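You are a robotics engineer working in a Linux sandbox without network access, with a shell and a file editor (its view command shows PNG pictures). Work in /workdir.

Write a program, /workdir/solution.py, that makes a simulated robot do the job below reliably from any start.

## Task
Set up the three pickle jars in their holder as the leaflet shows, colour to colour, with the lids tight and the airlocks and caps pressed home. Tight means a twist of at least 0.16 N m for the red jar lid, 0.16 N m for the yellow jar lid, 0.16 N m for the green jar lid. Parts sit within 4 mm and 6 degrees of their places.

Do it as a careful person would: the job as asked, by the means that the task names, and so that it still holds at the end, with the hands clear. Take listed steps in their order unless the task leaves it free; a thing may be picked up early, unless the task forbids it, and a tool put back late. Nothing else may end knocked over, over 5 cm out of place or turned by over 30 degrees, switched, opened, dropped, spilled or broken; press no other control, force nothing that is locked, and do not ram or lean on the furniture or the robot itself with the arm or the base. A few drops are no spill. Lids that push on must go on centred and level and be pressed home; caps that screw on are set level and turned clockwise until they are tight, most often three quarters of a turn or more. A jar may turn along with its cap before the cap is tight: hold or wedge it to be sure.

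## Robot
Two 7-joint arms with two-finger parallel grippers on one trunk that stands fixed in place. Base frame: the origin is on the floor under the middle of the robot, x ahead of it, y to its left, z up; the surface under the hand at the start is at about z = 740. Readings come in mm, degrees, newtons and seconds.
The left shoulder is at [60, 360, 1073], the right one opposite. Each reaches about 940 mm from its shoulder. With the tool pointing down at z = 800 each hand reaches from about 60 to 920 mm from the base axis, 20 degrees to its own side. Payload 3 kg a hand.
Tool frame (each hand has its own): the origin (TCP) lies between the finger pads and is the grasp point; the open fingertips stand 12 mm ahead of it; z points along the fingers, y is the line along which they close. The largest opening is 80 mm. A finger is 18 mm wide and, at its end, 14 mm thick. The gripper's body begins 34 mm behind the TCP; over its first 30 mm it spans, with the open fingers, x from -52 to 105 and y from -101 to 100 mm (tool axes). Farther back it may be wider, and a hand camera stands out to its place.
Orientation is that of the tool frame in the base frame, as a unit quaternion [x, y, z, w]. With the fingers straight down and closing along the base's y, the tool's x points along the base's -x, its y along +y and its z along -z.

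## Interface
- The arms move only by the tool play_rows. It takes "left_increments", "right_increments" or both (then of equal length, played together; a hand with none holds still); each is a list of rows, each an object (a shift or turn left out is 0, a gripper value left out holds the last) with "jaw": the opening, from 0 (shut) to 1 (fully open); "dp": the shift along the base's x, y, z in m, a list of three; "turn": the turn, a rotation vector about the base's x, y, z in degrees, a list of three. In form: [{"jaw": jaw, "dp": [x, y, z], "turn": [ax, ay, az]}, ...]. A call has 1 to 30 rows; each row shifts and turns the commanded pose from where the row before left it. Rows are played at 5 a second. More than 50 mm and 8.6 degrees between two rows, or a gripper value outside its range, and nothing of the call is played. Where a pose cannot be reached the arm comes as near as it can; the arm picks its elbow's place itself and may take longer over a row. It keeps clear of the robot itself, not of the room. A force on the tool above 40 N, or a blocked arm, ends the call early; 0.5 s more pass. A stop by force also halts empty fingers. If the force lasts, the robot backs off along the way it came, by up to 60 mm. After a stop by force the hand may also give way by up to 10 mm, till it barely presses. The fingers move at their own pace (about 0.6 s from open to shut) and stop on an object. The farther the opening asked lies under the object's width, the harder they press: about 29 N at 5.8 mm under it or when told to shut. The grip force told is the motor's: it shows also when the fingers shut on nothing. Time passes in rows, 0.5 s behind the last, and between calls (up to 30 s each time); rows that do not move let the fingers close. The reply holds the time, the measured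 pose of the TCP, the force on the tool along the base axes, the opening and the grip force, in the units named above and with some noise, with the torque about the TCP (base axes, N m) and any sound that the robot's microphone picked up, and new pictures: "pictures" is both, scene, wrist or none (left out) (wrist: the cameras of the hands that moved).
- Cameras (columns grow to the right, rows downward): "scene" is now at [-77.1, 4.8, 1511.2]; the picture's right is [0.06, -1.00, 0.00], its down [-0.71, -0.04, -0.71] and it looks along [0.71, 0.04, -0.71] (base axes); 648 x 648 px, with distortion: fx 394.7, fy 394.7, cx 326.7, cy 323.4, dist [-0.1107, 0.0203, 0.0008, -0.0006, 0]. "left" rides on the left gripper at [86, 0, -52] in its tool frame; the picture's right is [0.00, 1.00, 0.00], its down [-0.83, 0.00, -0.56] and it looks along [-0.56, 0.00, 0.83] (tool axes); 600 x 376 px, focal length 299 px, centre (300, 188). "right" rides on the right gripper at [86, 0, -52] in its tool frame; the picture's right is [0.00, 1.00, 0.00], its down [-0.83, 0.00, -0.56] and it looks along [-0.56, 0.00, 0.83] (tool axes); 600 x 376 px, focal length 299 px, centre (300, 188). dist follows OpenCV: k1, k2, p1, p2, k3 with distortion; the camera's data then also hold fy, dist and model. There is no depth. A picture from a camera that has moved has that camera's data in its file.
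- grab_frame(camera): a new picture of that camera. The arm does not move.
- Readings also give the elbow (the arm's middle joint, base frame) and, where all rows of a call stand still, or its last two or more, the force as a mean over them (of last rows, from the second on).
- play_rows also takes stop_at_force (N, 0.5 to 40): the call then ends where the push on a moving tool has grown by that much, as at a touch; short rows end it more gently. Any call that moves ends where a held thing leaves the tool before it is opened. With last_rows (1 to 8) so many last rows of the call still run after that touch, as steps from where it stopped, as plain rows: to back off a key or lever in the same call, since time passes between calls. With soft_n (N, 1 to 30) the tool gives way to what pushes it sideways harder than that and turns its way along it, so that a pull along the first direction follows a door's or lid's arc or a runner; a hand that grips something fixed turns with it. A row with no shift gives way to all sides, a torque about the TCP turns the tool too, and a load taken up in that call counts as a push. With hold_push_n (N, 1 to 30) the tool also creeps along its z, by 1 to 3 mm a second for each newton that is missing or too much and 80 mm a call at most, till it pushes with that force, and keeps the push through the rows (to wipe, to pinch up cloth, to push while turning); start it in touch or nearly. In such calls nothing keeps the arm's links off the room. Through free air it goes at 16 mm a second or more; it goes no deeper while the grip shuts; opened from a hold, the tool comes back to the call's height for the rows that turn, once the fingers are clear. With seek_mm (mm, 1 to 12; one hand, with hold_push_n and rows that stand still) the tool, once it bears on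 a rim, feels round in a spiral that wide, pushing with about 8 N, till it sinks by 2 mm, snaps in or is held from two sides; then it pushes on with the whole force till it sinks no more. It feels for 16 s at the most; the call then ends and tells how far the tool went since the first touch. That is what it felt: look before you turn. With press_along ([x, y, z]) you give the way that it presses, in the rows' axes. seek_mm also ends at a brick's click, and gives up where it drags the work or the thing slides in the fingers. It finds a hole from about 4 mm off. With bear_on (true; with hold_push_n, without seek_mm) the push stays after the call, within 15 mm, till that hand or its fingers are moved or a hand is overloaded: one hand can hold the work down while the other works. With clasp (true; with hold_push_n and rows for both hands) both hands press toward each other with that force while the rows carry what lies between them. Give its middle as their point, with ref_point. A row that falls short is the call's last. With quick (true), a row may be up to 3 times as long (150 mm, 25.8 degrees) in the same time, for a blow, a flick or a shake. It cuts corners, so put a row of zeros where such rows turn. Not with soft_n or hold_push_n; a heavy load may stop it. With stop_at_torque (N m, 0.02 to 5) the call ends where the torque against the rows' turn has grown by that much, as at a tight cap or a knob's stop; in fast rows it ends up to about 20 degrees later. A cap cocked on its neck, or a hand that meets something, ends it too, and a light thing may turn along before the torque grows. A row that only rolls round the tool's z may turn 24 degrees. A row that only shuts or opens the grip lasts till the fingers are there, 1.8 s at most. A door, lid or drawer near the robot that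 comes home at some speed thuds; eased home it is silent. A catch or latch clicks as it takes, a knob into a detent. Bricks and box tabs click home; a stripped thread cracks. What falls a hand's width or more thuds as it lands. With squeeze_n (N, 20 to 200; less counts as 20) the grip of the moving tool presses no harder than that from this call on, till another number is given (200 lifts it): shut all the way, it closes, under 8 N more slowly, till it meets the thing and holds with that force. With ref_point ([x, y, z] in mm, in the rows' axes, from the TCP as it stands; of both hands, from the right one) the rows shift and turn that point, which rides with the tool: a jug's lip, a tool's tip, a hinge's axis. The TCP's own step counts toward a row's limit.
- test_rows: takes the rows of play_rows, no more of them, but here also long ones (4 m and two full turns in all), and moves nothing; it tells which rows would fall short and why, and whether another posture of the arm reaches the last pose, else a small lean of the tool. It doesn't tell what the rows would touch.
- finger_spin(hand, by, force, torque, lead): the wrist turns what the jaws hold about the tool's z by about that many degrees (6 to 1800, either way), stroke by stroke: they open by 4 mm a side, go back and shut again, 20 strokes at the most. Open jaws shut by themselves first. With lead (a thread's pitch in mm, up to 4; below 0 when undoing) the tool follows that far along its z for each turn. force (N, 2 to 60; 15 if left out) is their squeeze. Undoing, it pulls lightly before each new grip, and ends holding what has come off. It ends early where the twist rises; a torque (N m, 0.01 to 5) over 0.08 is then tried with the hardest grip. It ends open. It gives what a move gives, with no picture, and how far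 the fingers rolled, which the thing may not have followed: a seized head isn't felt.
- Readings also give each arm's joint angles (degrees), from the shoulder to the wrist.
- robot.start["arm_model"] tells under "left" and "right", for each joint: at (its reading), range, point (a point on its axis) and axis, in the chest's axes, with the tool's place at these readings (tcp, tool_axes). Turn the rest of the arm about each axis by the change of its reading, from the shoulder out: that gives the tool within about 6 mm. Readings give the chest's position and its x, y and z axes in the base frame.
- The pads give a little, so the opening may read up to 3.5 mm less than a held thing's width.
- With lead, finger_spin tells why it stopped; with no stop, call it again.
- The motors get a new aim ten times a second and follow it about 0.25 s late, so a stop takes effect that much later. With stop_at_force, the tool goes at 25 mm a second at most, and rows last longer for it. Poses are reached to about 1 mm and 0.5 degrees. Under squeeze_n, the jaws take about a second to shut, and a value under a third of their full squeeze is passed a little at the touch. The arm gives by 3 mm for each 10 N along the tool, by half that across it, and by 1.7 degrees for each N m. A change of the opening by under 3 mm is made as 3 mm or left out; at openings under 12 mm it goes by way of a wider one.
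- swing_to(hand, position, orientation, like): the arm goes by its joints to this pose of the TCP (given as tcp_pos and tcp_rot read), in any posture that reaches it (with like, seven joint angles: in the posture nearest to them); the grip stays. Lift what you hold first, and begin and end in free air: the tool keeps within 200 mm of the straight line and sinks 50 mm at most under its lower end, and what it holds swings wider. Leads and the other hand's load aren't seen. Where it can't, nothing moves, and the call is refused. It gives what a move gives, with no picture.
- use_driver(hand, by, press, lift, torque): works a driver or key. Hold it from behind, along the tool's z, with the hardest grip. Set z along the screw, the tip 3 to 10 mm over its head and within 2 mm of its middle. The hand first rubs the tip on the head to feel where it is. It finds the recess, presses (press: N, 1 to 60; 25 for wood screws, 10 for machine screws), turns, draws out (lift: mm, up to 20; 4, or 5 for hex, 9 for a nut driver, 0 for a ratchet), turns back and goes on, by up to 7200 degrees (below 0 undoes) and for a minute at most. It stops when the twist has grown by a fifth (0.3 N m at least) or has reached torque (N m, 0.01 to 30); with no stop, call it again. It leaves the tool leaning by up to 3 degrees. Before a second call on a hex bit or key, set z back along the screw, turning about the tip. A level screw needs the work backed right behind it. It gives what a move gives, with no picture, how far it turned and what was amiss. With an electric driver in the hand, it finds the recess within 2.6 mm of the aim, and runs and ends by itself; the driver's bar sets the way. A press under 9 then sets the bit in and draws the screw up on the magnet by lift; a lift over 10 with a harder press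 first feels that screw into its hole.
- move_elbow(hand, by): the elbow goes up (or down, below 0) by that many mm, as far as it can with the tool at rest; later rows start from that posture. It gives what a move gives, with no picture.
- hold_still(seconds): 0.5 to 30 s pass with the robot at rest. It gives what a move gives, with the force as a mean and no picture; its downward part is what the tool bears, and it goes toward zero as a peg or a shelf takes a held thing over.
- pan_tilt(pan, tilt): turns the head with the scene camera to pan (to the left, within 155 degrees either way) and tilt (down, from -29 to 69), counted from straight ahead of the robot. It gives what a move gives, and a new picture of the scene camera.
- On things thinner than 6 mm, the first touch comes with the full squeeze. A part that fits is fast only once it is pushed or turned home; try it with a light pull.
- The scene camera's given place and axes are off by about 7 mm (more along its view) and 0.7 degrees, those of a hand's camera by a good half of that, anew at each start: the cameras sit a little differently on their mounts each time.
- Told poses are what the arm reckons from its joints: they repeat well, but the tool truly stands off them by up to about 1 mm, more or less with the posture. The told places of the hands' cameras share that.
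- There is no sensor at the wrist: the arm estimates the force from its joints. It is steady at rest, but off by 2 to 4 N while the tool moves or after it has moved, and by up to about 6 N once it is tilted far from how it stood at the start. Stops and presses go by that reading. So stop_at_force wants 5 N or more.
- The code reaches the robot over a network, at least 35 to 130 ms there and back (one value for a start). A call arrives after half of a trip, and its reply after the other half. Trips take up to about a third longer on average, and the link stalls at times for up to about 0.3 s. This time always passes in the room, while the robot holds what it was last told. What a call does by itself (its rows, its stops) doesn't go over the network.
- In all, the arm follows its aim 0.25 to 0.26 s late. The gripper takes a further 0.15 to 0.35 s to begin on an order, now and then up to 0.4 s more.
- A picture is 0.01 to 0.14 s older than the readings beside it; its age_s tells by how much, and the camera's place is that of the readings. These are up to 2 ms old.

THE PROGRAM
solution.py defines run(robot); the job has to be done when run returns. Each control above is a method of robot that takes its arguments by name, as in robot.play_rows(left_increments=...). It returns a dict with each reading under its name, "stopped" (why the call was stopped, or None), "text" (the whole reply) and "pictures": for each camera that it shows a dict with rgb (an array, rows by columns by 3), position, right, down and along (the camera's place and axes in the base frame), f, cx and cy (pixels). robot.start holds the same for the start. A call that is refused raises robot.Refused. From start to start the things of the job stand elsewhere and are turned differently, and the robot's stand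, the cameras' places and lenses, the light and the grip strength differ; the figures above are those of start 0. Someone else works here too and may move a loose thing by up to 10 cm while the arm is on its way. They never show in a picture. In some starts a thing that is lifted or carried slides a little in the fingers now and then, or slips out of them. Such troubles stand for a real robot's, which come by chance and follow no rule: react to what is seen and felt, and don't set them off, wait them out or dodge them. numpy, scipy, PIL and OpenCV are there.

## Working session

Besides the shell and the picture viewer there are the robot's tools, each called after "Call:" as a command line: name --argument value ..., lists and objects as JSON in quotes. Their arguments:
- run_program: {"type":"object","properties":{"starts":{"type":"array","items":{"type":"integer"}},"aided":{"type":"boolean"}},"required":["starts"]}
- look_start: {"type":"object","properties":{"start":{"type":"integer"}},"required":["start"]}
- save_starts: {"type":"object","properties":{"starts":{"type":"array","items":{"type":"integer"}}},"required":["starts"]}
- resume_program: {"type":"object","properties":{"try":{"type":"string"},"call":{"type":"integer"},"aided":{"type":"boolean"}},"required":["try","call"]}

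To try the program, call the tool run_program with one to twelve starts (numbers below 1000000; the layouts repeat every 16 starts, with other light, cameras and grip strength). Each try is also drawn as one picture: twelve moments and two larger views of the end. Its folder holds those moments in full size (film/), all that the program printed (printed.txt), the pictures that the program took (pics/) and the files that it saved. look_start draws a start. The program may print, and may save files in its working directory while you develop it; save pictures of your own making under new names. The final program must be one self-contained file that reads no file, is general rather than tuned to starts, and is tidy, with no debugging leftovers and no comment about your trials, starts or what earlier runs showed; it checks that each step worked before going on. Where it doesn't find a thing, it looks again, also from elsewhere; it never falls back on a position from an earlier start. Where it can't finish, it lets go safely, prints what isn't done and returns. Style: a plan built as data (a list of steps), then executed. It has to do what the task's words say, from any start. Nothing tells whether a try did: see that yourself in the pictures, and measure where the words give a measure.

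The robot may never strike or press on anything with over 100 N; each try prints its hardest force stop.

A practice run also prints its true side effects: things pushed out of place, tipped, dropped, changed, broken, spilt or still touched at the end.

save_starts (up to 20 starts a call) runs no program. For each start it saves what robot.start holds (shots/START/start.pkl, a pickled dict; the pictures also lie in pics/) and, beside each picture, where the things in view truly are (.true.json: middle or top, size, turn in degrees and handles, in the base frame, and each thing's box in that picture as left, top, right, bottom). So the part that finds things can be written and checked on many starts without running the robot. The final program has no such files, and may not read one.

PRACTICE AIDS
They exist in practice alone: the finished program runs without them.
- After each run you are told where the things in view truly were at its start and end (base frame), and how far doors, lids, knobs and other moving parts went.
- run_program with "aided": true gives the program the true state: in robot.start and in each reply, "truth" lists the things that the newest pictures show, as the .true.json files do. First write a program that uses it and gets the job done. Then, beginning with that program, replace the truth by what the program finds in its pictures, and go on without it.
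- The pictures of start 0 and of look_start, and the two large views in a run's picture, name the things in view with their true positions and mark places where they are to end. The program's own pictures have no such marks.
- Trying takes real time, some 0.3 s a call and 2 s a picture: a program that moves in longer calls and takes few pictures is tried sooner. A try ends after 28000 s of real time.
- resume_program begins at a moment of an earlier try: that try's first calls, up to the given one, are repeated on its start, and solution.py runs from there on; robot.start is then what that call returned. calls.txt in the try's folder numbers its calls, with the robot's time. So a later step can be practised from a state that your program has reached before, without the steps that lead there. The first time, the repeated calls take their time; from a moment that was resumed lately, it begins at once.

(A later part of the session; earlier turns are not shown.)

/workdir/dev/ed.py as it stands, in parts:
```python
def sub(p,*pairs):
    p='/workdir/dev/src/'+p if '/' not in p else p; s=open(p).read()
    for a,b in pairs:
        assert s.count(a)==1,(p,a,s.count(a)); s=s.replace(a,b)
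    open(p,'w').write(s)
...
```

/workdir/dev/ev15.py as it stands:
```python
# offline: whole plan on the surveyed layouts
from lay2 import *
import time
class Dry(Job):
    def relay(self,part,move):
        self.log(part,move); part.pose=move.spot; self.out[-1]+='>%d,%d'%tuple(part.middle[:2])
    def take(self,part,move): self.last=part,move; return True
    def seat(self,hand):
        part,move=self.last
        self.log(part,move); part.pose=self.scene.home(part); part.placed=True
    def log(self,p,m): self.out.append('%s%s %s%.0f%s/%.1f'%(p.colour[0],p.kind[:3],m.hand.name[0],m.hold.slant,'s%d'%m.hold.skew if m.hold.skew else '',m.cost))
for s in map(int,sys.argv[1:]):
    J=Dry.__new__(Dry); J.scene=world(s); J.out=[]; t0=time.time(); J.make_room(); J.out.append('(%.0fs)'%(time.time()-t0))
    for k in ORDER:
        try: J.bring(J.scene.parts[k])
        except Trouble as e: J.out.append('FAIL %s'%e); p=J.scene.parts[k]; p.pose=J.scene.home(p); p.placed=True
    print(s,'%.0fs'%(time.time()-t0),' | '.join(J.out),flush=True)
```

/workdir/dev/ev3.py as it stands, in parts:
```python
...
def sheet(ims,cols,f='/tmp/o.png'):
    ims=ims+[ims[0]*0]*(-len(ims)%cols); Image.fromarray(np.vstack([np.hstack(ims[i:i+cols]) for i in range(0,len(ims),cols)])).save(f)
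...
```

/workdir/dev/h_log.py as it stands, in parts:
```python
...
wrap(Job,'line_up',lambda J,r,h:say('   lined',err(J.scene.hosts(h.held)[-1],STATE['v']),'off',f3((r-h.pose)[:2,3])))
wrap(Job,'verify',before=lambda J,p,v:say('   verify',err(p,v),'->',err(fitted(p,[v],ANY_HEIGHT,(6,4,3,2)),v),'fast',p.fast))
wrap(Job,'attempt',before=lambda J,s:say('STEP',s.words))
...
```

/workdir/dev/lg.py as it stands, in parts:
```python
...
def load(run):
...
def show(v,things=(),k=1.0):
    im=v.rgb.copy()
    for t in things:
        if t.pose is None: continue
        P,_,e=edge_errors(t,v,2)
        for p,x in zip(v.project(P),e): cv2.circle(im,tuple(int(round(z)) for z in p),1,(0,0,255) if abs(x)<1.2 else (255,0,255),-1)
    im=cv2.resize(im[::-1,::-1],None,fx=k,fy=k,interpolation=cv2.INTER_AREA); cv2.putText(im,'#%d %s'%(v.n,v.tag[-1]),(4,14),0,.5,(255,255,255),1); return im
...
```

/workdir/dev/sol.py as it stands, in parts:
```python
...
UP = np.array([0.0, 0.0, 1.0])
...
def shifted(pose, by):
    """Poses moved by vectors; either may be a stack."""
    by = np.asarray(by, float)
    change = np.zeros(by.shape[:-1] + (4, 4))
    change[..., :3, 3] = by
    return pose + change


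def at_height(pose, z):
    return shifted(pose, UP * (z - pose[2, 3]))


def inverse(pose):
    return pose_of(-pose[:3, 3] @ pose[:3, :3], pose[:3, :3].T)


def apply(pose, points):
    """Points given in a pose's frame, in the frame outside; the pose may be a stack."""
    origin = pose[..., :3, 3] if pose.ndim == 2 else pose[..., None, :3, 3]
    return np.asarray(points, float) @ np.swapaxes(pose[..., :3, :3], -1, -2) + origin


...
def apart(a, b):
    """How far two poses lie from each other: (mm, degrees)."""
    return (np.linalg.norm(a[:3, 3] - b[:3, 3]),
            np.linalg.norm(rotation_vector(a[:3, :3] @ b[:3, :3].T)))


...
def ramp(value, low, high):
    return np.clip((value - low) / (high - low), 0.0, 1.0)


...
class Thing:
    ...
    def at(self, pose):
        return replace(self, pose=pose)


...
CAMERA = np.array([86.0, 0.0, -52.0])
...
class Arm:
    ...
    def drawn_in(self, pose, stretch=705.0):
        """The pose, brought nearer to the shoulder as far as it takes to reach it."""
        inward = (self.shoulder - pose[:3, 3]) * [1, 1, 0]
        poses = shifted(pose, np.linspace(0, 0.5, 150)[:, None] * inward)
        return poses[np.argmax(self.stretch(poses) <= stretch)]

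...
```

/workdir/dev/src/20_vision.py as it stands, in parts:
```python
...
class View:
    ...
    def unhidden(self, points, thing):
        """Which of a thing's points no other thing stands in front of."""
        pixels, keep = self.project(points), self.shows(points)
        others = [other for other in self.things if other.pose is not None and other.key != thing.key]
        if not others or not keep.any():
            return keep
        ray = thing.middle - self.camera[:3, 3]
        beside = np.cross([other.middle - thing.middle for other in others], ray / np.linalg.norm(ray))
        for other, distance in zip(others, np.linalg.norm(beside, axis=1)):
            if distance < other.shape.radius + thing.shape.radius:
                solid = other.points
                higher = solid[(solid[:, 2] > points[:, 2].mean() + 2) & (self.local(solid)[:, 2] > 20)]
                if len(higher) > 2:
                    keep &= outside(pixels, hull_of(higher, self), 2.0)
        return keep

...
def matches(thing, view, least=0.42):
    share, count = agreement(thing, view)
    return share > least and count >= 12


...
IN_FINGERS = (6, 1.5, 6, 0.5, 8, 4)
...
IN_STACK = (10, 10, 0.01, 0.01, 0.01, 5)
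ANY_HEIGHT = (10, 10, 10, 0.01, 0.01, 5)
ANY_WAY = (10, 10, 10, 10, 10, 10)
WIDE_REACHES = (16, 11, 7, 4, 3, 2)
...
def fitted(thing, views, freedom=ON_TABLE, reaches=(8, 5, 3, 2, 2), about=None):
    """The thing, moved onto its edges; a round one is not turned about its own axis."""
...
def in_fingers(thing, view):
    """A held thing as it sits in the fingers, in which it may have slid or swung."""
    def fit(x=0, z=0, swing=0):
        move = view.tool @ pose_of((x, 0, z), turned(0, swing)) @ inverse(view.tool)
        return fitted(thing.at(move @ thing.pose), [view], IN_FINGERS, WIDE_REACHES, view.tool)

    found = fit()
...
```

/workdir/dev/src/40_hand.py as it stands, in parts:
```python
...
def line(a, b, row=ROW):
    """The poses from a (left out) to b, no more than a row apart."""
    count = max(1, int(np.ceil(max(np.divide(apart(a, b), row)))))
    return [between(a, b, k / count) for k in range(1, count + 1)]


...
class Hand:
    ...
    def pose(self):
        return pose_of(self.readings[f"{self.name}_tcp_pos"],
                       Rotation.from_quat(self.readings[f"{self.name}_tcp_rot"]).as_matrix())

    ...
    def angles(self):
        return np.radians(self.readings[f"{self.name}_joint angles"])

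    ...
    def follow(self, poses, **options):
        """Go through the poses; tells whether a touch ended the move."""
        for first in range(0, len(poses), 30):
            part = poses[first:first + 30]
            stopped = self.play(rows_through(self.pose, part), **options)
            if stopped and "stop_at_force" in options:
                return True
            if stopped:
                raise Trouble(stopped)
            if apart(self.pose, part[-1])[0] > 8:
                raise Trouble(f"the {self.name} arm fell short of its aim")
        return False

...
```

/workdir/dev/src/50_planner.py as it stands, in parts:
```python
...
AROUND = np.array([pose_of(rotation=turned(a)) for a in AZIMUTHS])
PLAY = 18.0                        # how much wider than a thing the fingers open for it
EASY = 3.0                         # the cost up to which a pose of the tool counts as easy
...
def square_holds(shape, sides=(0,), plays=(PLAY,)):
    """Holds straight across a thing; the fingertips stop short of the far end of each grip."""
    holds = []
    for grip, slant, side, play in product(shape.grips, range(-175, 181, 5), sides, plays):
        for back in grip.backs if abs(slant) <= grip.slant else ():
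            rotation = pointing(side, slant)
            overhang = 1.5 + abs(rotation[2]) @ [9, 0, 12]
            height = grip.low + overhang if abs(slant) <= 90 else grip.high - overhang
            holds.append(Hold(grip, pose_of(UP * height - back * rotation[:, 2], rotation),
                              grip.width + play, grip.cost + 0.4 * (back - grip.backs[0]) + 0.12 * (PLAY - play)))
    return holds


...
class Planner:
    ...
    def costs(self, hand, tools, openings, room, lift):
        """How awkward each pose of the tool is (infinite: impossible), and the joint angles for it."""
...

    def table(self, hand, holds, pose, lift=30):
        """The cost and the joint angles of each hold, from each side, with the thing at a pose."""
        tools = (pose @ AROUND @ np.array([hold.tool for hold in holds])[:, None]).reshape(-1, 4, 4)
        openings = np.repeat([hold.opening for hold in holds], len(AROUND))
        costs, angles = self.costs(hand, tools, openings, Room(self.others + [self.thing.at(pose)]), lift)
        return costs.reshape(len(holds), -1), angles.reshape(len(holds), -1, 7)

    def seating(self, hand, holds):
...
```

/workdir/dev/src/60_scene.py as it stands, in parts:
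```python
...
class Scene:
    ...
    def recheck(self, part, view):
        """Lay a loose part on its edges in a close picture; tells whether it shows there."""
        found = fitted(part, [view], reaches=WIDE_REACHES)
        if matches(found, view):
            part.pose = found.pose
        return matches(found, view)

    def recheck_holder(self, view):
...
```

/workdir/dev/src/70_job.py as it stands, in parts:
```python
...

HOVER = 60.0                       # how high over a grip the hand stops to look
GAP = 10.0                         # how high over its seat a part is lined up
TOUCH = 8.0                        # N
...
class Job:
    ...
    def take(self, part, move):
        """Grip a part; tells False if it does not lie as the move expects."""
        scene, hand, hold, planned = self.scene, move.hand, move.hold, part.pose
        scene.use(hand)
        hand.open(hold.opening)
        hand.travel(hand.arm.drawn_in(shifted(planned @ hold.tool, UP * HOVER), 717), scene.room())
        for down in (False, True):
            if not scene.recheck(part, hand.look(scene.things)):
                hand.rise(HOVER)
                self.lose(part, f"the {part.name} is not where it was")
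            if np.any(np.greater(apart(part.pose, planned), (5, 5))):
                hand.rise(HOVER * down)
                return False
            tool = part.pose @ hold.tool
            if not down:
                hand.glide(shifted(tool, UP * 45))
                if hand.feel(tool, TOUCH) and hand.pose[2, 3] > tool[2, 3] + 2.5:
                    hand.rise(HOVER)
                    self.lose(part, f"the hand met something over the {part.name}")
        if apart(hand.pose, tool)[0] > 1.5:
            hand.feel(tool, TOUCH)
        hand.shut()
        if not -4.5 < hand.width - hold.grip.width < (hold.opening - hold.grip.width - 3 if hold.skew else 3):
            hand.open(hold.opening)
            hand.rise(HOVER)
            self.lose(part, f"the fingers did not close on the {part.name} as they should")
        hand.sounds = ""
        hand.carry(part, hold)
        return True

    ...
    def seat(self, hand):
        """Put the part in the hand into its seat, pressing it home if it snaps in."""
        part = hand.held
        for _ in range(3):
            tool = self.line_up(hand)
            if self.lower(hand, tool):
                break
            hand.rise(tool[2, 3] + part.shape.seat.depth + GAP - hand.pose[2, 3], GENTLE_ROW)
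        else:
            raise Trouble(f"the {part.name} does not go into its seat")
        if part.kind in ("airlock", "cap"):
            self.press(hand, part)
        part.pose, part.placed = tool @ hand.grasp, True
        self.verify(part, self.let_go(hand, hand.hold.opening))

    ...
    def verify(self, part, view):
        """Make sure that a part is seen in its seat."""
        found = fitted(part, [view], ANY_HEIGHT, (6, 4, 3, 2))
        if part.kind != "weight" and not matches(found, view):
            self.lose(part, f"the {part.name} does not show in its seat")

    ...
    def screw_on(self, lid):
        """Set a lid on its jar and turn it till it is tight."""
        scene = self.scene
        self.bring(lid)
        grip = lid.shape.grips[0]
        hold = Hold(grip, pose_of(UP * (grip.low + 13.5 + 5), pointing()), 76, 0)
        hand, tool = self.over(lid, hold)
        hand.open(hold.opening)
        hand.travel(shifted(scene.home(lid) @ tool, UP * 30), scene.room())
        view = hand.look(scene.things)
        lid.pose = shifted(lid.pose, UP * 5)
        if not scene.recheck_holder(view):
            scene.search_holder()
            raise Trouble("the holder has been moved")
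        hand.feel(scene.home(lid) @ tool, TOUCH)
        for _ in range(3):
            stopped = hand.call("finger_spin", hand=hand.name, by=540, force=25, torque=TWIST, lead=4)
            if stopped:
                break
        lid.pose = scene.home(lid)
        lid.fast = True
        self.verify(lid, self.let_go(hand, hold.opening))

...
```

Call:
run_program --starts '[5]' --aided true

```text
start 5: the program ran to its end; ended at 917 s after 583 calls; force stops 0; side effects: none; picture: runs/014_start5/film.png
truly, at the start (base frame, mm): oak jar holder middle [690.0, 70.0, 757.0], turned -90.0 degrees; red label jar middle [515.0, 127.0, 799.0], turned 164.0 degrees; glass weight middle [591.0, 343.0, 753.0], turned -51.0 degrees; yellow label jar middle [944.0, 412.0, 799.0], turned -80.0 degrees; glass weight middle [672.0, 387.0, 753.0], turned 144.0 degrees; green label jar middle [775.0, 287.0, 799.0], turned -147.0 degrees; glass weight middle [812.0, 114.0, 753.0], turned 164.0 degrees; red jar lid middle [464.0, -139.0, 750.0], turned -56.0 degrees; red airlock middle [555.0, -22.0, 756.0], turned 125.0 degrees; red airlock cap middle [648.0, 261.0, 746.0], turned -164.0 degrees; yellow jar lid middle [596.0, -149.0, 750.0], turned 87.0 degrees; yellow airlock middle [783.0, -380.0, 756.0], turned -87.0 degrees; yellow airlock cap middle [715.0, -362.0, 746.0], turned 101.0 degrees; green jar lid middle [658.0, -244.0, 750.0], turned -110.0 degrees; green airlock middle [561.0, -255.0, 756.0], turned -115.0 degrees; green airlock cap middle [628.0, -383.0, 746.0], turned 57.0 degrees
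truly, at the end (base frame, mm): oak jar holder middle [690.0, 70.0, 757.0], turned -90.0 degrees; red label jar middle [690.0, 165.0, 808.0], turned -179.0 degrees; glass weight middle [690.0, -26.0, 846.0], turned -82.0 degrees; yellow label jar middle [690.0, 70.0, 808.0], turned -90.0 degrees; glass weight middle [690.0, 164.0, 846.0], turned 130.0 degrees; green label jar middle [690.0, -25.0, 808.0], turned 179.0 degrees; glass weight middle [690.0, 69.0, 846.0], turned 156.0 degrees; red jar lid middle [690.0, 165.0, 865.0], turned -130.0 degrees; red airlock middle [555.0, -22.0, 756.0], turned 125.0 degrees; red airlock cap middle [648.0, 261.0, 746.0], turned -164.0 degrees; yellow jar lid middle [690.0, 70.0, 865.0], turned 13.0 degrees; yellow airlock middle [690.0, 70.0, 908.0], turned 180.0 degrees; yellow airlock cap middle [715.0, -362.0, 746.0], turned 101.0 degrees; green jar lid middle [690.0, -25.0, 865.0], turned 175.0 degrees; green airlock middle [561.0, -255.0, 756.0], turned -115.0 degrees; green airlock cap middle [628.0, -383.0, 746.0], turned 57.0 degrees
0    recheck False red airlock ag 0.27/56 err (0.4,-2.2,-0.0) lean 90.0/90
press the red airlock into its lid: the red airlock is not where it was
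 676.2 #421    SEARCH red airlock
 717.6 #449    found red airlock (555.4,-23.6,756.0) lean 90
 717.6 #449   take red airlock (555.4,-23.6,756.0) left slant 65 skew 0 cost 6.1 
press the red airlock into its lid: play_rows was refused: row 1 steps farther than a row can; nothing moved
 721.6 #452   take red airlock (555.4,-23.6,756.0) left slant 65 skew 0 cost 6.1 
 732.8 #459    recheck True red airlock ag 0.73/99 err (0.3,-2.0,-0.0) lean 90.0/90
 736.2 #461     feel 8.0 free (0.1,0.4,-0.2) F [0.3, 1.9, 1.2]
 736.2 #462    recheck False red airlock ag 0.31/59 err (0.3,-2.0,-0.0) lean 90.0/90
press the red airlock into its lid: the red airlock is not where it was
 737.3 #463    SEARCH red airlock
 776.8 #490    found red airlock (555.3,-23.7,756.0) lean 90
 776.8 #490   take red airlock (555.3,-23.7,756.0) left slant 65 skew 0 cost 6.1 
 791.1 #498    recheck True red airlock ag 0.71/105 err (0.2,-1.9,-0.0) lean 90.0/90
 795.3 #500     feel 8.0 free (-0.4,0.5,-0.2) F [1.1, 1.2, 0.7]
 795.3 #501    recheck False red airlock ag 0.37/59 err (0.2,-1.9,-0.0) lean 90.0/90
press the red airlock into its lid: the red airlock is not where it was
 796.5 #502    SEARCH red airlock
 835.1 #529    found red airlock (555.3,-23.5,756.0) lean 90
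 835.1 #529   take red airlock (555.3,-23.5,756.0) left slant 65 skew 0 cost 6.1 
 849.5 #537    recheck True red airlock ag 0.79/100 err (0.3,-2.6,-0.0) lean 90.0/90
 853.1 #539     feel 8.0 free (1.1,-0.4,-0.5) F [-0.7, 0.2, 0.3]
 853.1 #540    recheck False red airlock ag 0.00/57 err (0.3,-2.6,-0.0) lean 90.0/90
press the red airlock into its lid: the red airlock is not where it was
 855.0 #541    SEARCH red airlock
 892.7 #567    found red airlock (555.2,-23.5,756.0) lean 90
 892.7 #567   take red airlock (555.2,-23.5,756.0) left slant 65 skew 0 cost 6.1 
 906.4 #575    recheck True red airlock ag 0.82/93 err (0.4,-2.5,-0.0) lean 90.0/90
 910.0 #577     feel 8.0 free (0.3,-0.1,0.4) F [-0.9, 0.9, -0.4]
 910.0 #578    recheck False red airlock ag 0.20/59 err (0.4,-2.5,-0.0) lean 90.0/90
press the red airlock into its lid: the red airlock is not where it was
Not done: press the red airlock into its lid; press the green airlock into its lid; press the yellow cap onto its airlock; press the red cap onto its airlock; press the green cap onto its airlock
cpu 62 views 115 calls 583 t 917.2
```

```bash
cd /workdir && sed -n 14,175p runs/014_start5/printed.txt | cut -c1-190 | grep -v "feel 8.0 free"
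```

```text
 156.0 #117 STEP stand the red jar in its pocket
 156.0 #117   take red jar (514.7,126.1,799.0) left slant 0 skew 0 cost 0.5 
 160.5 #121    recheck True red jar ag 0.92/86 err (-0.5,-0.9,-0.0) lean 0.0/0
 163.9 #124    recheck True red jar ag 0.97/120 err (-0.3,-0.8,-0.0) lean 0.0/0
 165.8 #125     shut 51.8 40.2
 171.0 #130    grasp red jar ag 0.97/120 err (-0.2,-0.8,-0.3) lean 0.2/0 change (-0.1,-0.3,0.4) (0.0,0.2,0.3)
 171.0 #130    holder True holder ag 0.75/212 err (-0.6,-0.5,-0.0) lean 0.0/0
 171.0 #130    lined holder ag 0.75/212 err (-0.6,-0.4,-0.0) lean 0.0/0 off (-0.8,0.2)
 177.9 #135    verify red jar ag 0.56/88 err (-0.8,-0.4,0.0) lean 0.0/0 -> red jar ag 0.92/92 err (-2.7,-3.1,7.6) lean 0.0/0 fast False
 177.9 #135 STEP stand the green jar in its pocket
 177.9 #135   take green jar (775.3,287.1,799.0) left slant 0 skew 0 cost 0.5 
 182.7 #139    recheck True green jar ag 0.93/86 err (0.4,-0.0,0.0) lean 0.0/0
 186.1 #142    recheck True green jar ag 0.97/120 err (0.5,0.3,0.0) lean 0.0/0
 188.0 #143     shut 52.2 39.6
 195.5 #148    grasp green jar ag 0.97/120 err (0.4,-0.4,-0.7) lean 0.3/0 change (-0.8,-0.1,1.0) (-0.0,-0.1,-0.1)
 195.5 #148    holder True holder ag 0.84/215 err (-0.1,-0.8,-0.0) lean 0.0/0
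 195.5 #148    lined holder ag 0.84/215 err (-0.1,-0.8,-0.0) lean 0.0/0 off (-0.7,0.4)
 201.5 #153    verify green jar ag 0.67/87 err (-0.5,-0.8,-0.0) lean 0.0/0 -> green jar ag 0.96/89 err (-1.0,0.7,3.3) lean 0.0/0 fast False
 201.5 #153 STEP put a weight into the yellow jar
 201.5 #153   take yellow weight (812.6,113.6,753.5) left slant 10 skew 0 cost 1.8 
 209.0 #158    recheck True yellow weight ag 1.00/120 err (-0.6,-1.2,0.5) lean 0.0/0
 212.5 #161    recheck True yellow weight ag 0.70/106 err (-1.6,-1.5,0.5) lean 0.0/0
 214.7 #163     shut 12.6 40.5
 219.6 #168    grasp yellow weight ag 0.80/80 err (-4.3,-1.1,-3.2) lean 4.8/1 change (-2.6,0.8,2.5) (-0.2,4.5,-0.0)
 219.6 #168    holder True holder ag 0.30/86 err (-0.4,-0.8,-0.0) lean 0.0/0
 220.6 #170    grasp yellow weight ag 0.73/82 err (-5.0,-0.9,-3.6) lean 0.3/5 change (-0.1,0.3,1.0) (0.1,0.5,0.0)
 220.6 #170    holder True holder ag 0.24/85 err (-0.0,-1.0,-0.0) lean 0.0/0
 220.6 #170    lined yellow jar ag 0.98/90 err (-0.1,-0.4,-0.0) lean 0.0/0 off (0.9,-0.5)
 226.3 #175    verify yellow weight ag 0.00/8 err (-0.1,-0.4,0.5) lean 0.0/0 -> yellow weight ag 0.00/8 err (-0.1,-0.4,0.5) lean 0.0/0 fast False
 226.3 #175 STEP put a weight into the red jar
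 226.3 #175   take red weight (672.8,386.8,753.5) left slant 0 skew 0 cost 0.3 
 233.8 #179    recheck True red weight ag 0.99/112 err (1.4,-0.8,0.5) lean 0.0/0
 237.2 #182    recheck True red weight ag 0.66/117 err (2.3,-0.3,0.5) lean 0.0/0
 238.6 #183     shut 12.9 40.0
 244.4 #188    grasp red weight ag 0.66/83 err (2.7,-0.7,-1.5) lean 3.7/0 change (-0.5,-0.8,1.2) (0.1,3.7,0.0)
 244.4 #188    holder True holder ag 0.79/284 err (-0.3,-0.7,-0.0) lean 0.0/0
 245.5 #190    grasp red weight ag 0.71/82 err (3.7,0.3,-1.6) lean 0.6/4 change (-0.7,-0.2,0.5) (0.1,0.7,-0.0)
 245.5 #190    holder True holder ag 0.81/275 err (-0.0,-0.7,-0.0) lean 0.0/0
 245.5 #190    lined red jar ag 0.95/103 err (-0.0,-0.7,0.0) lean 0.0/0 off (-0.8,0.1)
 250.9 #195    verify red weight ag 0.00/27 err (-0.0,-0.7,0.5) lean 0.0/0 -> red weight ag 0.00/27 err (-0.0,-0.7,0.5) lean 0.0/0 fast False
 250.9 #195 STEP put a weight into the green jar
 250.9 #195   take green weight (591.6,342.5,753.5) left slant 0 skew 0 cost 0.0 
 254.4 #199    recheck True green weight ag 1.00/111 err (1.2,-0.2,0.5) lean 0.0/0
 257.8 #202    recheck True green weight ag 0.74/119 err (2.1,0.3,0.5) lean 0.0/0
 259.1 #203     shut 12.9 39.7
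 266.1 #208    grasp green weight ag 0.67/82 err (2.7,-0.5,-1.4) lean 4.4/0 change (-1.2,0.0,1.4) (-0.0,4.5,0.0)
 266.1 #208    holder True holder ag 0.83/286 err (-0.3,-0.8,-0.0) lean 0.0/0
 267.3 #210    grasp green weight ag 0.65/83 err (3.6,-0.2,-0.8) lean 1.6/4 change (0.0,-0.3,0.7) (-0.0,-1.8,0.0)
 267.3 #210    holder True holder ag 0.74/280 err (-0.0,-0.9,-0.0) lean 0.0/0
 267.3 #210    lined green jar ag 1.00/104 err (-0.0,-0.3,-0.0) lean 0.0/0 off (-0.3,-0.1)
 272.4 #215    verify green weight ag 0.00/27 err (1.0,-0.3,0.5) lean 0.0/0 -> green weight ag 0.00/27 err (1.0,-0.3,0.5) lean 0.0/0 fast False
 272.4 #215 STEP screw the yellow lid on tight
 272.4 #215   take yellow lid (596.2,-150.0,749.4) right slant 0 skew 0 cost 0.6 
 285.7 #224    recheck True yellow lid ag 0.97/181 err (1.1,-0.2,-0.6) lean 0.0/0
 289.3 #227    recheck True yellow lid ag 0.68/207 err (1.6,0.2,-0.6) lean 0.0/0
 291.1 #228     shut 57.4 40.3
 297.1 #233    grasp yellow lid ag 0.99/174 err (-0.4,-0.8,1.0) lean 1.0/0 change (2.4,-0.9,-1.3) (-0.1,0.8,-0.0)
 297.1 #233    holder True holder ag 0.90/236 err (-0.2,-0.8,-0.0) lean 0.0/0
 298.2 #235    grasp yellow lid ag 0.99/174 err (-0.4,-0.6,0.5) lean 0.2/1 change (-0.5,-0.3,-0.3) (-0.0,0.1,0.0)
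 298.2 #235    holder True holder ag 0.90/223 err (-0.0,-0.7,-0.0) lean 0.0/0
 298.2 #235    lined yellow jar ag 0.84/183 err (0.6,-0.2,-0.0) lean 0.0/0 off (0.1,-0.5)
 300.9 #237     feel 8.0 touch (0.4,-0.2,9.6) F [1.4, 0.2, 2.3]
 303.4 #240    verify yellow lid ag 0.15/180 err (-0.4,-0.2,-5.7) lean 0.0/0 -> yellow lid ag 1.00/182 err (-0.3,-0.5,0.4) lean 0.0/0 fast False
 305.8 #244    holder True holder ag 0.89/274 err (-0.3,-0.6,0.0) lean 0.0/0
 348.4 #246     finger_spin ['fingers rolled: 418.0', 'strokes: 5', 'stopped: the twist at the wrist rose to the torque asked for'] [690.9, 69.7, 869.3]
 350.7 #249    verify yellow lid ag 0.60/181 err (0.3,-1.1,-0.6) lean 0.0/0 -> yellow lid ag 0.99/182 err (0.3,-0.5,0.5) lean 0.0/0 fast True
 350.7 #249 STEP screw the red lid on tight
 350.7 #249   take red lid (464.1,-140.0,749.4) left slant 0 skew 0 cost 0.7 
 364.3 #258    recheck True red lid ag 0.92/187 err (-0.2,-1.3,-0.7) lean 0.0/0
 367.7 #261    recheck False red lid ag 0.34/134 err (-0.2,-1.3,-0.7) lean 0.0/0
screw the red lid on tight: the red lid is not where it was
 368.9 #262    SEARCH red lid
 409.3 #290    found red lid (464.0,-139.5,749.4) lean 0
 409.3 #290   take red lid (464.0,-139.5,749.4) left slant 0 skew 0 cost 0.7 
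 424.0 #298    recheck True red lid ag 0.93/187 err (0.0,-1.8,-0.6) lean 0.0/0
 427.4 #301    recheck True red lid ag 0.52/135 err (0.2,-2.8,-0.6) lean 0.0/0
 429.3 #302     shut 58.1 39.9
 436.1 #307    grasp red lid ag 0.93/103 err (-0.8,0.3,1.7) lean 2.7/0 change (3.5,-0.4,-1.3) (-0.0,-2.4,-0.0)
 436.1 #307    holder True holder ag 0.79/290 err (-0.9,-0.4,0.0) lean 0.0/0
 437.2 #309    grasp red lid ag 0.94/100 err (-0.7,-0.1,1.8) lean 0.3/3 change (-0.9,-0.0,-0.8) (-0.1,-0.8,-0.0)
 437.2 #309    holder True holder ag 0.82/292 err (-0.7,-0.7,0.0) lean 0.0/0
 437.2 #309    lined red jar ag 0.77/196 err (-0.2,-0.6,0.0) lean 0.0/0 off (0.5,-0.5)
 440.2 #311     feel 8.0 touch (-0.6,0.0,10.2) F [-2.0, 0.0, -1.6]
 442.2 #314    verify red lid ag 0.11/186 err (-0.2,-0.6,-5.6) lean 0.0/0 -> red lid ag 0.98/188 err (0.7,-0.9,-0.5) lean 0.0/0 fast False
 444.6 #318    holder True holder ag 0.85/304 err (-0.4,-0.6,0.0) lean 0.0/0
 487.3 #320     finger_spin ['fingers rolled: 452.0', 'strokes: 5', 'stopped: the twist at the wrist rose to the torque asked for'] [690.3, 164.5, 868.7]
 489.6 #323    verify red lid ag 0.19/187 err (0.4,-0.5,-0.6) lean 0.0/0 -> red lid ag 0.81/187 err (0.1,-2.0,-0.4) lean 0.0/0 fast True
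 489.6 #323 STEP screw the green lid on tight
 489.6 #323   take green lid (658.0,-245.2,749.4) right slant 0 skew 0 cost 0.6 
 503.2 #332    recheck True green lid ag 0.92/182 err (0.3,-0.3,-0.6) lean 0.0/0
 506.8 #335    recheck True green lid ag 0.73/207 err (1.2,0.3,-0.6) lean 0.0/0
 509.7 #337     shut 58.1 40.2
 515.5 #342    grasp green lid ag 0.91/177 err (-0.2,-0.4,0.5) lean 0.5/0 change (2.6,-1.2,-1.3) (0.0,0.4,0.0)
 515.5 #342    holder True holder ag 0.90/276 err (-0.6,-0.9,0.0) lean 0.0/0
 516.7 #344    grasp green lid ag 0.93/175 err (0.1,-0.4,0.8) lean 0.5/0 change (-0.5,0.1,-0.3) (0.1,0.0,-0.0)
 516.7 #344    holder True holder ag 0.92/279 err (-0.1,-0.5,0.0) lean 0.0/0
 516.7 #344    lined green jar ag 0.84/182 err (0.0,-0.2,-0.0) lean 0.0/0 off (-0.1,0.3)
 519.7 #346     feel 8.0 touch (-0.1,0.2,9.7) F [-0.7, -0.3, 0.0]
 521.9 #349    verify green lid ag 0.14/181 err (0.0,-0.2,-5.7) lean 0.0/0 -> green lid ag 0.95/182 err (0.4,0.3,-0.3) lean 0.0/0 fast False
 524.0 #353    holder True holder ag 0.88/269 err (-0.6,-0.2,0.0) lean 0.0/0
 566.7 #355     finger_spin ['fingers rolled: 448.0', 'strokes: 5', 'stopped: the twist at the wrist rose to the torque asked for'] [689.6, -25.1, 869.4]
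 567.7 #357    verify green lid ag 0.51/181 err (0.1,0.1,-0.6) lean 0.0/0 -> green lid ag 0.94/181 err (0.9,-0.4,-0.4) lean 0.0/0 fast True
 567.7 #357 STEP press the yellow airlock into its lid
 567.7 #357   take yellow airlock (782.7,-380.3,756.0) right slant 60 skew 0 cost 6.0 
 577.3 #362    recheck False yellow airlock ag 0.00/86 err (3.7,78.7,-0.0) lean 90.0/90
press the yellow airlock into its lid: the yellow airlock is not where it was
 578.5 #363    SEARCH yellow airlock
 613.0 #387    found yellow airlock (779.0,-459.2,756.0) lean 90
 613.0 #387   take yellow airlock (779.0,-459.2,756.0) right slant 60 skew 0 cost 5.8 
 620.6 #392    recheck True yellow airlock ag 0.83/86 err (0.1,-0.1,-0.0) lean 90.0/90
 624.3 #395    recheck True yellow airlock ag 0.66/77 err (1.4,-0.6,-0.0) lean 90.0/90
 626.2 #396     shut 31.4 39.4
 635.6 #401    grasp yellow airlock ag 0.97/38 err (-0.1,1.4,1.8) lean 1.5/2 change (1.5,0.3,-1.3) (0.5,1.0,1.0)
 635.6 #401    holder True holder ag 0.46/13 err (-1.0,-1.2,0.0) lean 0.0/0
 635.6 #401    lined yellow lid ag 0.00/0 err (-0.4,-1.7,-0.6) lean 0.0/0 off (1.0,-0.7)
 638.2 #403     feel 8.0 touch (0.6,-0.4,16.5) F [1.7, 2.4, -1.1]
 646.5 #404     play_rows ["right joints allow a turn about the tool's z of: [180.0, -150.0]", 'the right tool went since the first touch: [0.0, 3.5, -10.5]', 'stopped in row 2 (right hand):
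 650.8 #405     ['heard: snap']
 650.8 #405     feel 28.0 touch (0.5,1.2,27.8) F [3.3, 0.9, 2.3]
 652.8 #408    verify yellow airlock ag 0.51/120 err (-0.3,-1.7,0.0) lean 0.0/0 -> yellow airlock ag 1.00/117 err (-0.1,-0.9,-3.5) lean 0.0/0 fast True
 652.8 #408 STEP press the red airlock into its lid
 652.8 #408   take red airlock (554.9,-23.2,756.0) left slant 65 skew 0 cost 6.1 
 670.9 #417    recheck True red airlock ag 0.70/103 err (0.4,-2.2,-0.0) lean 90.0/90
 675.0 #420    recheck False red airlock ag 0.27/56 err (0.4,-2.2,-0.0) lean 90.0/90
press the red airlock into its lid: the red airlock is not where it was
 676.2 #421    SEARCH red airlock
 717.6 #449    found red airlock (555.4,-23.6,756.0) lean 90
 717.6 #449   take red airlock (555.4,-23.6,756.0) left slant 65 skew 0 cost 6.1 
press the red airlock into its lid: play_rows was refused: row 1 steps farther than a row can; nothing moved
 721.6 #452   take red airlock (555.4,-23.6,756.0) left slant 65 skew 0 cost 6.1 
 732.8 #459    recheck True red airlock ag 0.73/99 err (0.3,-2.0,-0.0) lean 90.0/90
 736.2 #462    recheck False red airlock ag 0.31/59 err (0.3,-2.0,-0.0) lean 90.0/90
press the red airlock into its lid: the red airlock is not where it was
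 737.3 #463    SEARCH red airlock
 776.8 #490    found red airlock (555.3,-23.7,756.0) lean 90
 776.8 #490   take red airlock (555.3,-23.7,756.0) left slant 65 skew 0 cost 6.1 
 791.1 #498    recheck True red airlock ag 0.71/105 err (0.2,-1.9,-0.0) lean 90.0/90
 795.3 #501    recheck False red airlock ag 0.37/59 err (0.2,-1.9,-0.0) lean 90.0/90
press the red airlock into its lid: the red airlock is not where it was
```

```bash
cd /workdir && python3 - <<'EOF'
import sys; sys.path.insert(0,'/workdir/dev')
from lg import *
V={v.n:v for v in load('014_start5')}
ims=[]
for n,k in ((182,('weight','red')),(188,('weight','red')),(195,('weight','red')),(307,('lid','red')),(401,('airlock','yellow')),(420,('airlock','red'))):
    v=V[n]; t=v.T[k]
    if v.held: t=in_fingers(t,v)
    ims.append(show(v,[t]))
sheet(ims,3)
EOF
```

```text
(no output)
```

View /tmp/o.png

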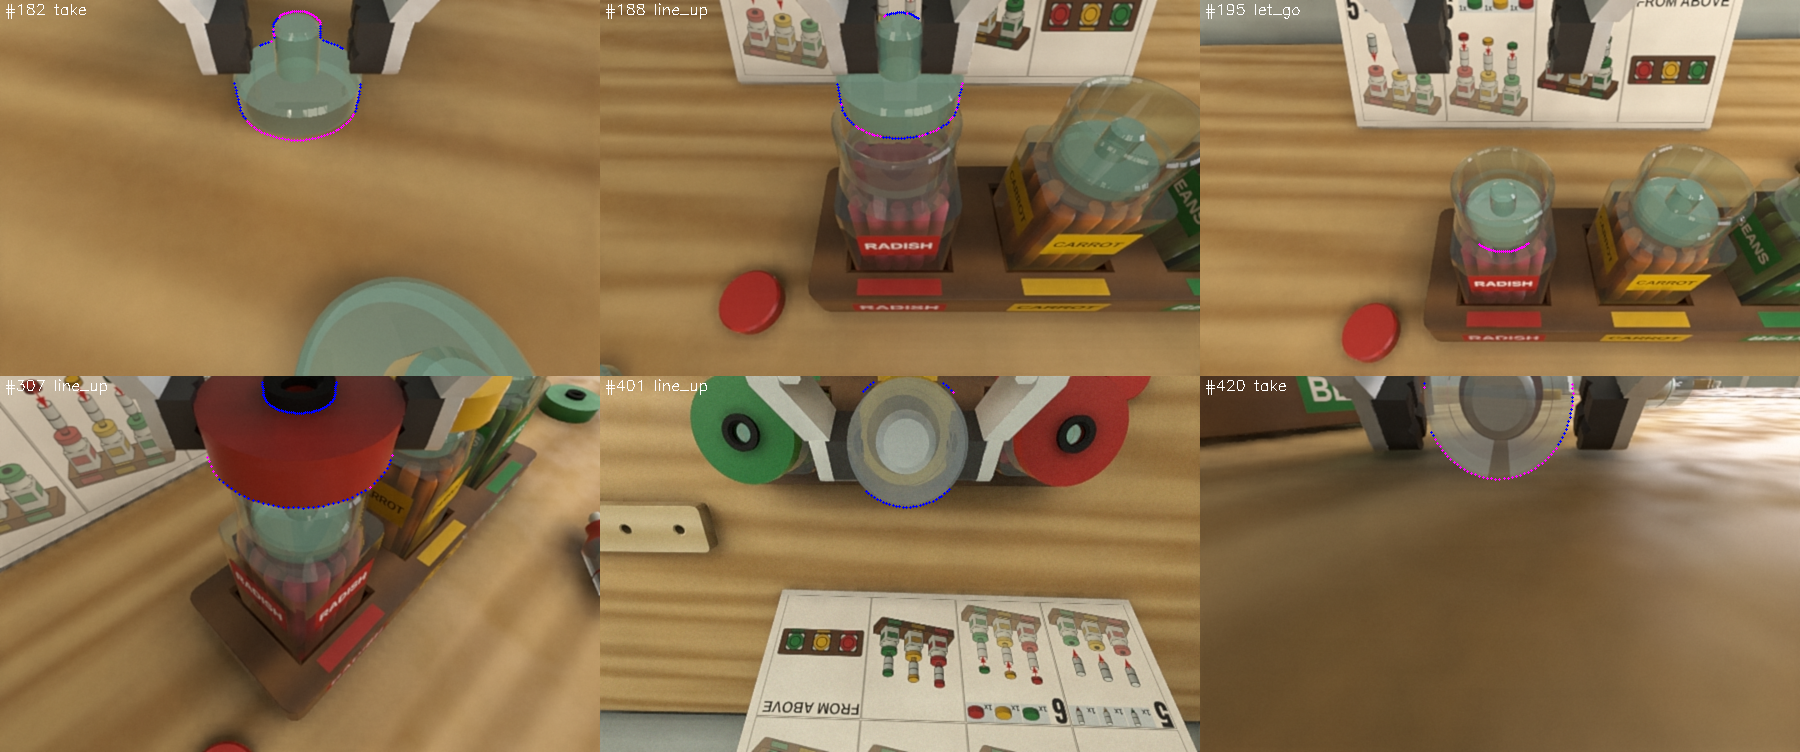

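```bash
cd /workdir && python3 - <<'EOF'
import sys; sys.path.insert(0,'dev')
from ed import *
sub('40_hand.py',('''        for first in range(0, len(poses), 30):
            part = poses[first:first + 30]
''','''        while poses:
            poses = line(self.pose, poses[0]) + poses[1:]
            part, poses = poses[:30], poses[30:]
'''))
sub('20_vision.py',('''ANY_HEIGHT = (10, 10, 10, 0.01, 0.01, 5)
''','''FROM_CLOSE = (30, 30, 1.0, 0.01, 0.01, 20)
'''),
('''        others = [other for other in self.things if other.pose is not None and other.key != thing.key]
''','''        others = [other for other in self.things if other.pose is not None and other.key != thing.key
                  and (other.kind, thing.kind) != ("jar", "weight")]
'''),
('''        return fitted(thing.at(move @ thing.pose), [view], IN_FINGERS, WIDE_REACHES, view.tool)
''','''        return fitted(thing.at(move @ thing.pose), [view], freedom, WIDE_REACHES, view.tool)

    freedom = IN_FINGERS[:3] + (0.01,) * 3 if thing.kind == "weight" else IN_FINGERS'''))
sub('50_planner.py',('''grip.cost + 0.4 * (back - grip.backs[0]) + 0.12 * (PLAY - play)))''',
'''grip.cost + 0.4 * (back - grip.backs[0]) + 0.12 * (PLAY - play)
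                              + 0.045 * max(slant, 0) * (slant < 70)))'''),
('''        return costs.reshape(len(holds), -1), angles.reshape(len(holds), -1, 7)
''','''        if self.thing.kind == "jar":
            sight = apply(inverse(pose), apply(shifted(tools, UP * lift), CAMERA[None])[:, 0]) - 58 * UP
            costs += 6 * ramp((29 - abs(sight[:, :2]).max(1)) / np.linalg.norm(sight, axis=1), -0.34, -0.22)
        return costs.reshape(len(holds), -1), angles.reshape(len(holds), -1, 7)
'''),('def table(self, hand, holds, pose, lift=30)','def table(self, hand, holds, pose, lift=HOVER)'),
('''PLAY = 18.0 ''','''HOVER = 60.0                       # how high over a grip the hand stops to look
PLAY = 18.0 '''))
sub('60_scene.py',('''        found = fitted(part, [view], reaches=WIDE_REACHES)
        if matches(found, view):
            part.pose = found.pose
        return matches(found, view)
''','''        found = fitted(part, [view], FROM_CLOSE, WIDE_REACHES)
        if matches(found, view):
            part.pose = at_height(found.pose, part.pose[2, 3])
        return matches(found, view)
'''))
sub('70_job.py',('''HOVER = 60.0                       # how high over a grip the hand stops to look
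''',''),('''fitted(part, [view], ANY_HEIGHT, (6, 4, 3, 2))''','''fitted(part, [view], FROM_CLOSE, (8, 6, 4, 3, 2))'''),
('''        if apart(hand.pose, tool)[0] > 1.5:''','''        if apart(hand.pose, tool)[0] > 3:'''),
('''        part.pose, part.placed = tool @ hand.grasp, True
''','''        part.pose, part.placed = shifted(tool @ hand.grasp, UP * 5 * (part.kind == "lid")), True
'''),('''        lid.pose = shifted(lid.pose, UP * 5)
''',''),('hand.arm.drawn_in(shifted(planned @ hold.tool, UP * HOVER), 717)','shifted(planned @ hold.tool, UP * HOVER)'))
sub('/workdir/dev/h_log.py',('ANY_HEIGHT,(6,4,3,2)','FROM_CLOSE,(8,6,4,3,2)'))
EOF
dev/build.sh h_log;  (python3 dev/ev15.py 0 3 4 9 > /tmp/a.txt 2>&1 & python3 dev/ev15.py 7 11 12 5 > /tmp/b.txt 2>&1; wait); cat /tmp/a.txt /tmp/b.txt
```

```text
0 56s ycap r15/4.6>620,180 | gcap r20/7.0>500,160 | (23s) | yjar l10/0.4 | rjar l10/1.2 | gjar l10/1.3 | ywei l0/0.1 | rwei l0/0.1 | gwei l0/0.1 | ylid r0/1.2 | rlid r0/0.7 | glid r0/0.8 | yair r110s-5/13.0>560,260 | yair l60/5.9 | rair r65/8.6 | gair r60/5.9 | ycap l0/0.1 | rcap l0/0.1 | gcap l0/0.1
3 33s (7s) | yjar l5/0.5 | rjar l15/1.5 | gjar l10/1.3 | ywei l0/0.3 | rwei l50/16.3>580,160 | rwei l0/0.3 | gwei l0/0.4 | ylid l0/0.9 | rlid l0/0.9 | glid l15/1.1 | yair l60/5.9 | rair r60/6.0 | gair r100s60/13.5>680,-160 | gair l60/6.0 | ycap l0/0.4 | rcap l5/0.5 | gcap r0/3.4>560,-20 | gcap l0/0.4
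4 58s (8s) | yjar l15/0.3 | rjar l10/1.4 | gjar l20/1.2 | ywei r0/0.1 | rwei l15/2.7 | gwei l0/0.3 | ylid r0/0.7 | rlid l5/0.8 | glid r0/0.7 | yair r90s65/14.6>420,-80 | yair r60/6.2 | rair r90s30/11.6>480,-180 | rair l60/6.0 | gair r60/6.5 | ycap r50/17.8>460,0 | ycap l0/0.0 | rcap l5/0.1 | gcap r0/0.1
9 36s rair l82s-35/12.2>580,40 | (22s) | yjar l65/16.8>460,-40 | yjar l10/0.2 | rjar l20/1.1 | gjar r20/1.0 | ywei l0/0.0 | rwei l0/0.0 | gwei l0/0.1 | ylid r5/0.8 | rlid r20/4.9 | glid r0/0.7 | yair r60/6.0 | rair l60/5.8 | gair r35/6.2 | ycap l5/0.1 | rcap l0/0.0 | gcap r0/0.0
7 54s gair l90s65/12.4>380,-140 | (28s) | yjar r5/0.2 | rjar l20/1.2 | gjar l20/1.1 | ywei l0/0.0 | rwei l0/0.3 | gwei r0/0.1 | ylid l0/0.6 | rlid r0/0.7 | glid r0/0.7 | yair l60/6.2 | rair r35/8.6 | gair r60/6.2 | ycap l5/0.1 | rcap l0/0.0 | gcap r0/0.1
11 50s rair r101s55/17.4>480,60 | (23s) | yjar l10/0.2 | rjar l20/1.2 | gjar l15/1.4 | ywei l40/8.6>580,60 | ywei r5/0.1 | rwei l0/0.1 | gwei l15/0.4 | ylid r5/0.7 | rlid l15/0.8 | glid r0/0.7 | yair r90/8.5>580,80 | yair l60/5.3 | rair l35/6.2 | gair r90/9.3>420,-180 | gair r60/6.2 | ycap l5/0.0 | rcap l0/0.0 | gcap r0/0.0
12 68s rcap l5/3.1>680,280 | gair r90s-65/13.1>400,220 | (31s) | yjar l5/0.2 | rjar r20/1.1 | gjar l20/1.1 | ywei l0/0.1 | rwei r0/0.1 | gwei l0/0.0 | ylid r0/0.7 | rlid r0/0.7 | glid r5/0.7 | yair r95/10.4>440,100 | yair l60/6.3 | rair r85/11.7>460,-100 | rair l60/6.2 | gair r60/6.1 | ycap r0/0.0 | rcap l0/0.0 | gcap r0/0.0
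5 30s (5s) | yjar l40/4.5 | rjar l20/1.2 | gjar l10/1.2 | ywei l0/0.0 | rwei l15/1.7 | gwei l0/0.0 | ylid r0/0.7 | rlid l0/0.7 | glid r0/0.7 | yair r55/6.7 | rair r35/7.6 | gair r60/6.2 | ycap r0/0.1 | rcap l5/0.5 | gcap r0/0.0
```

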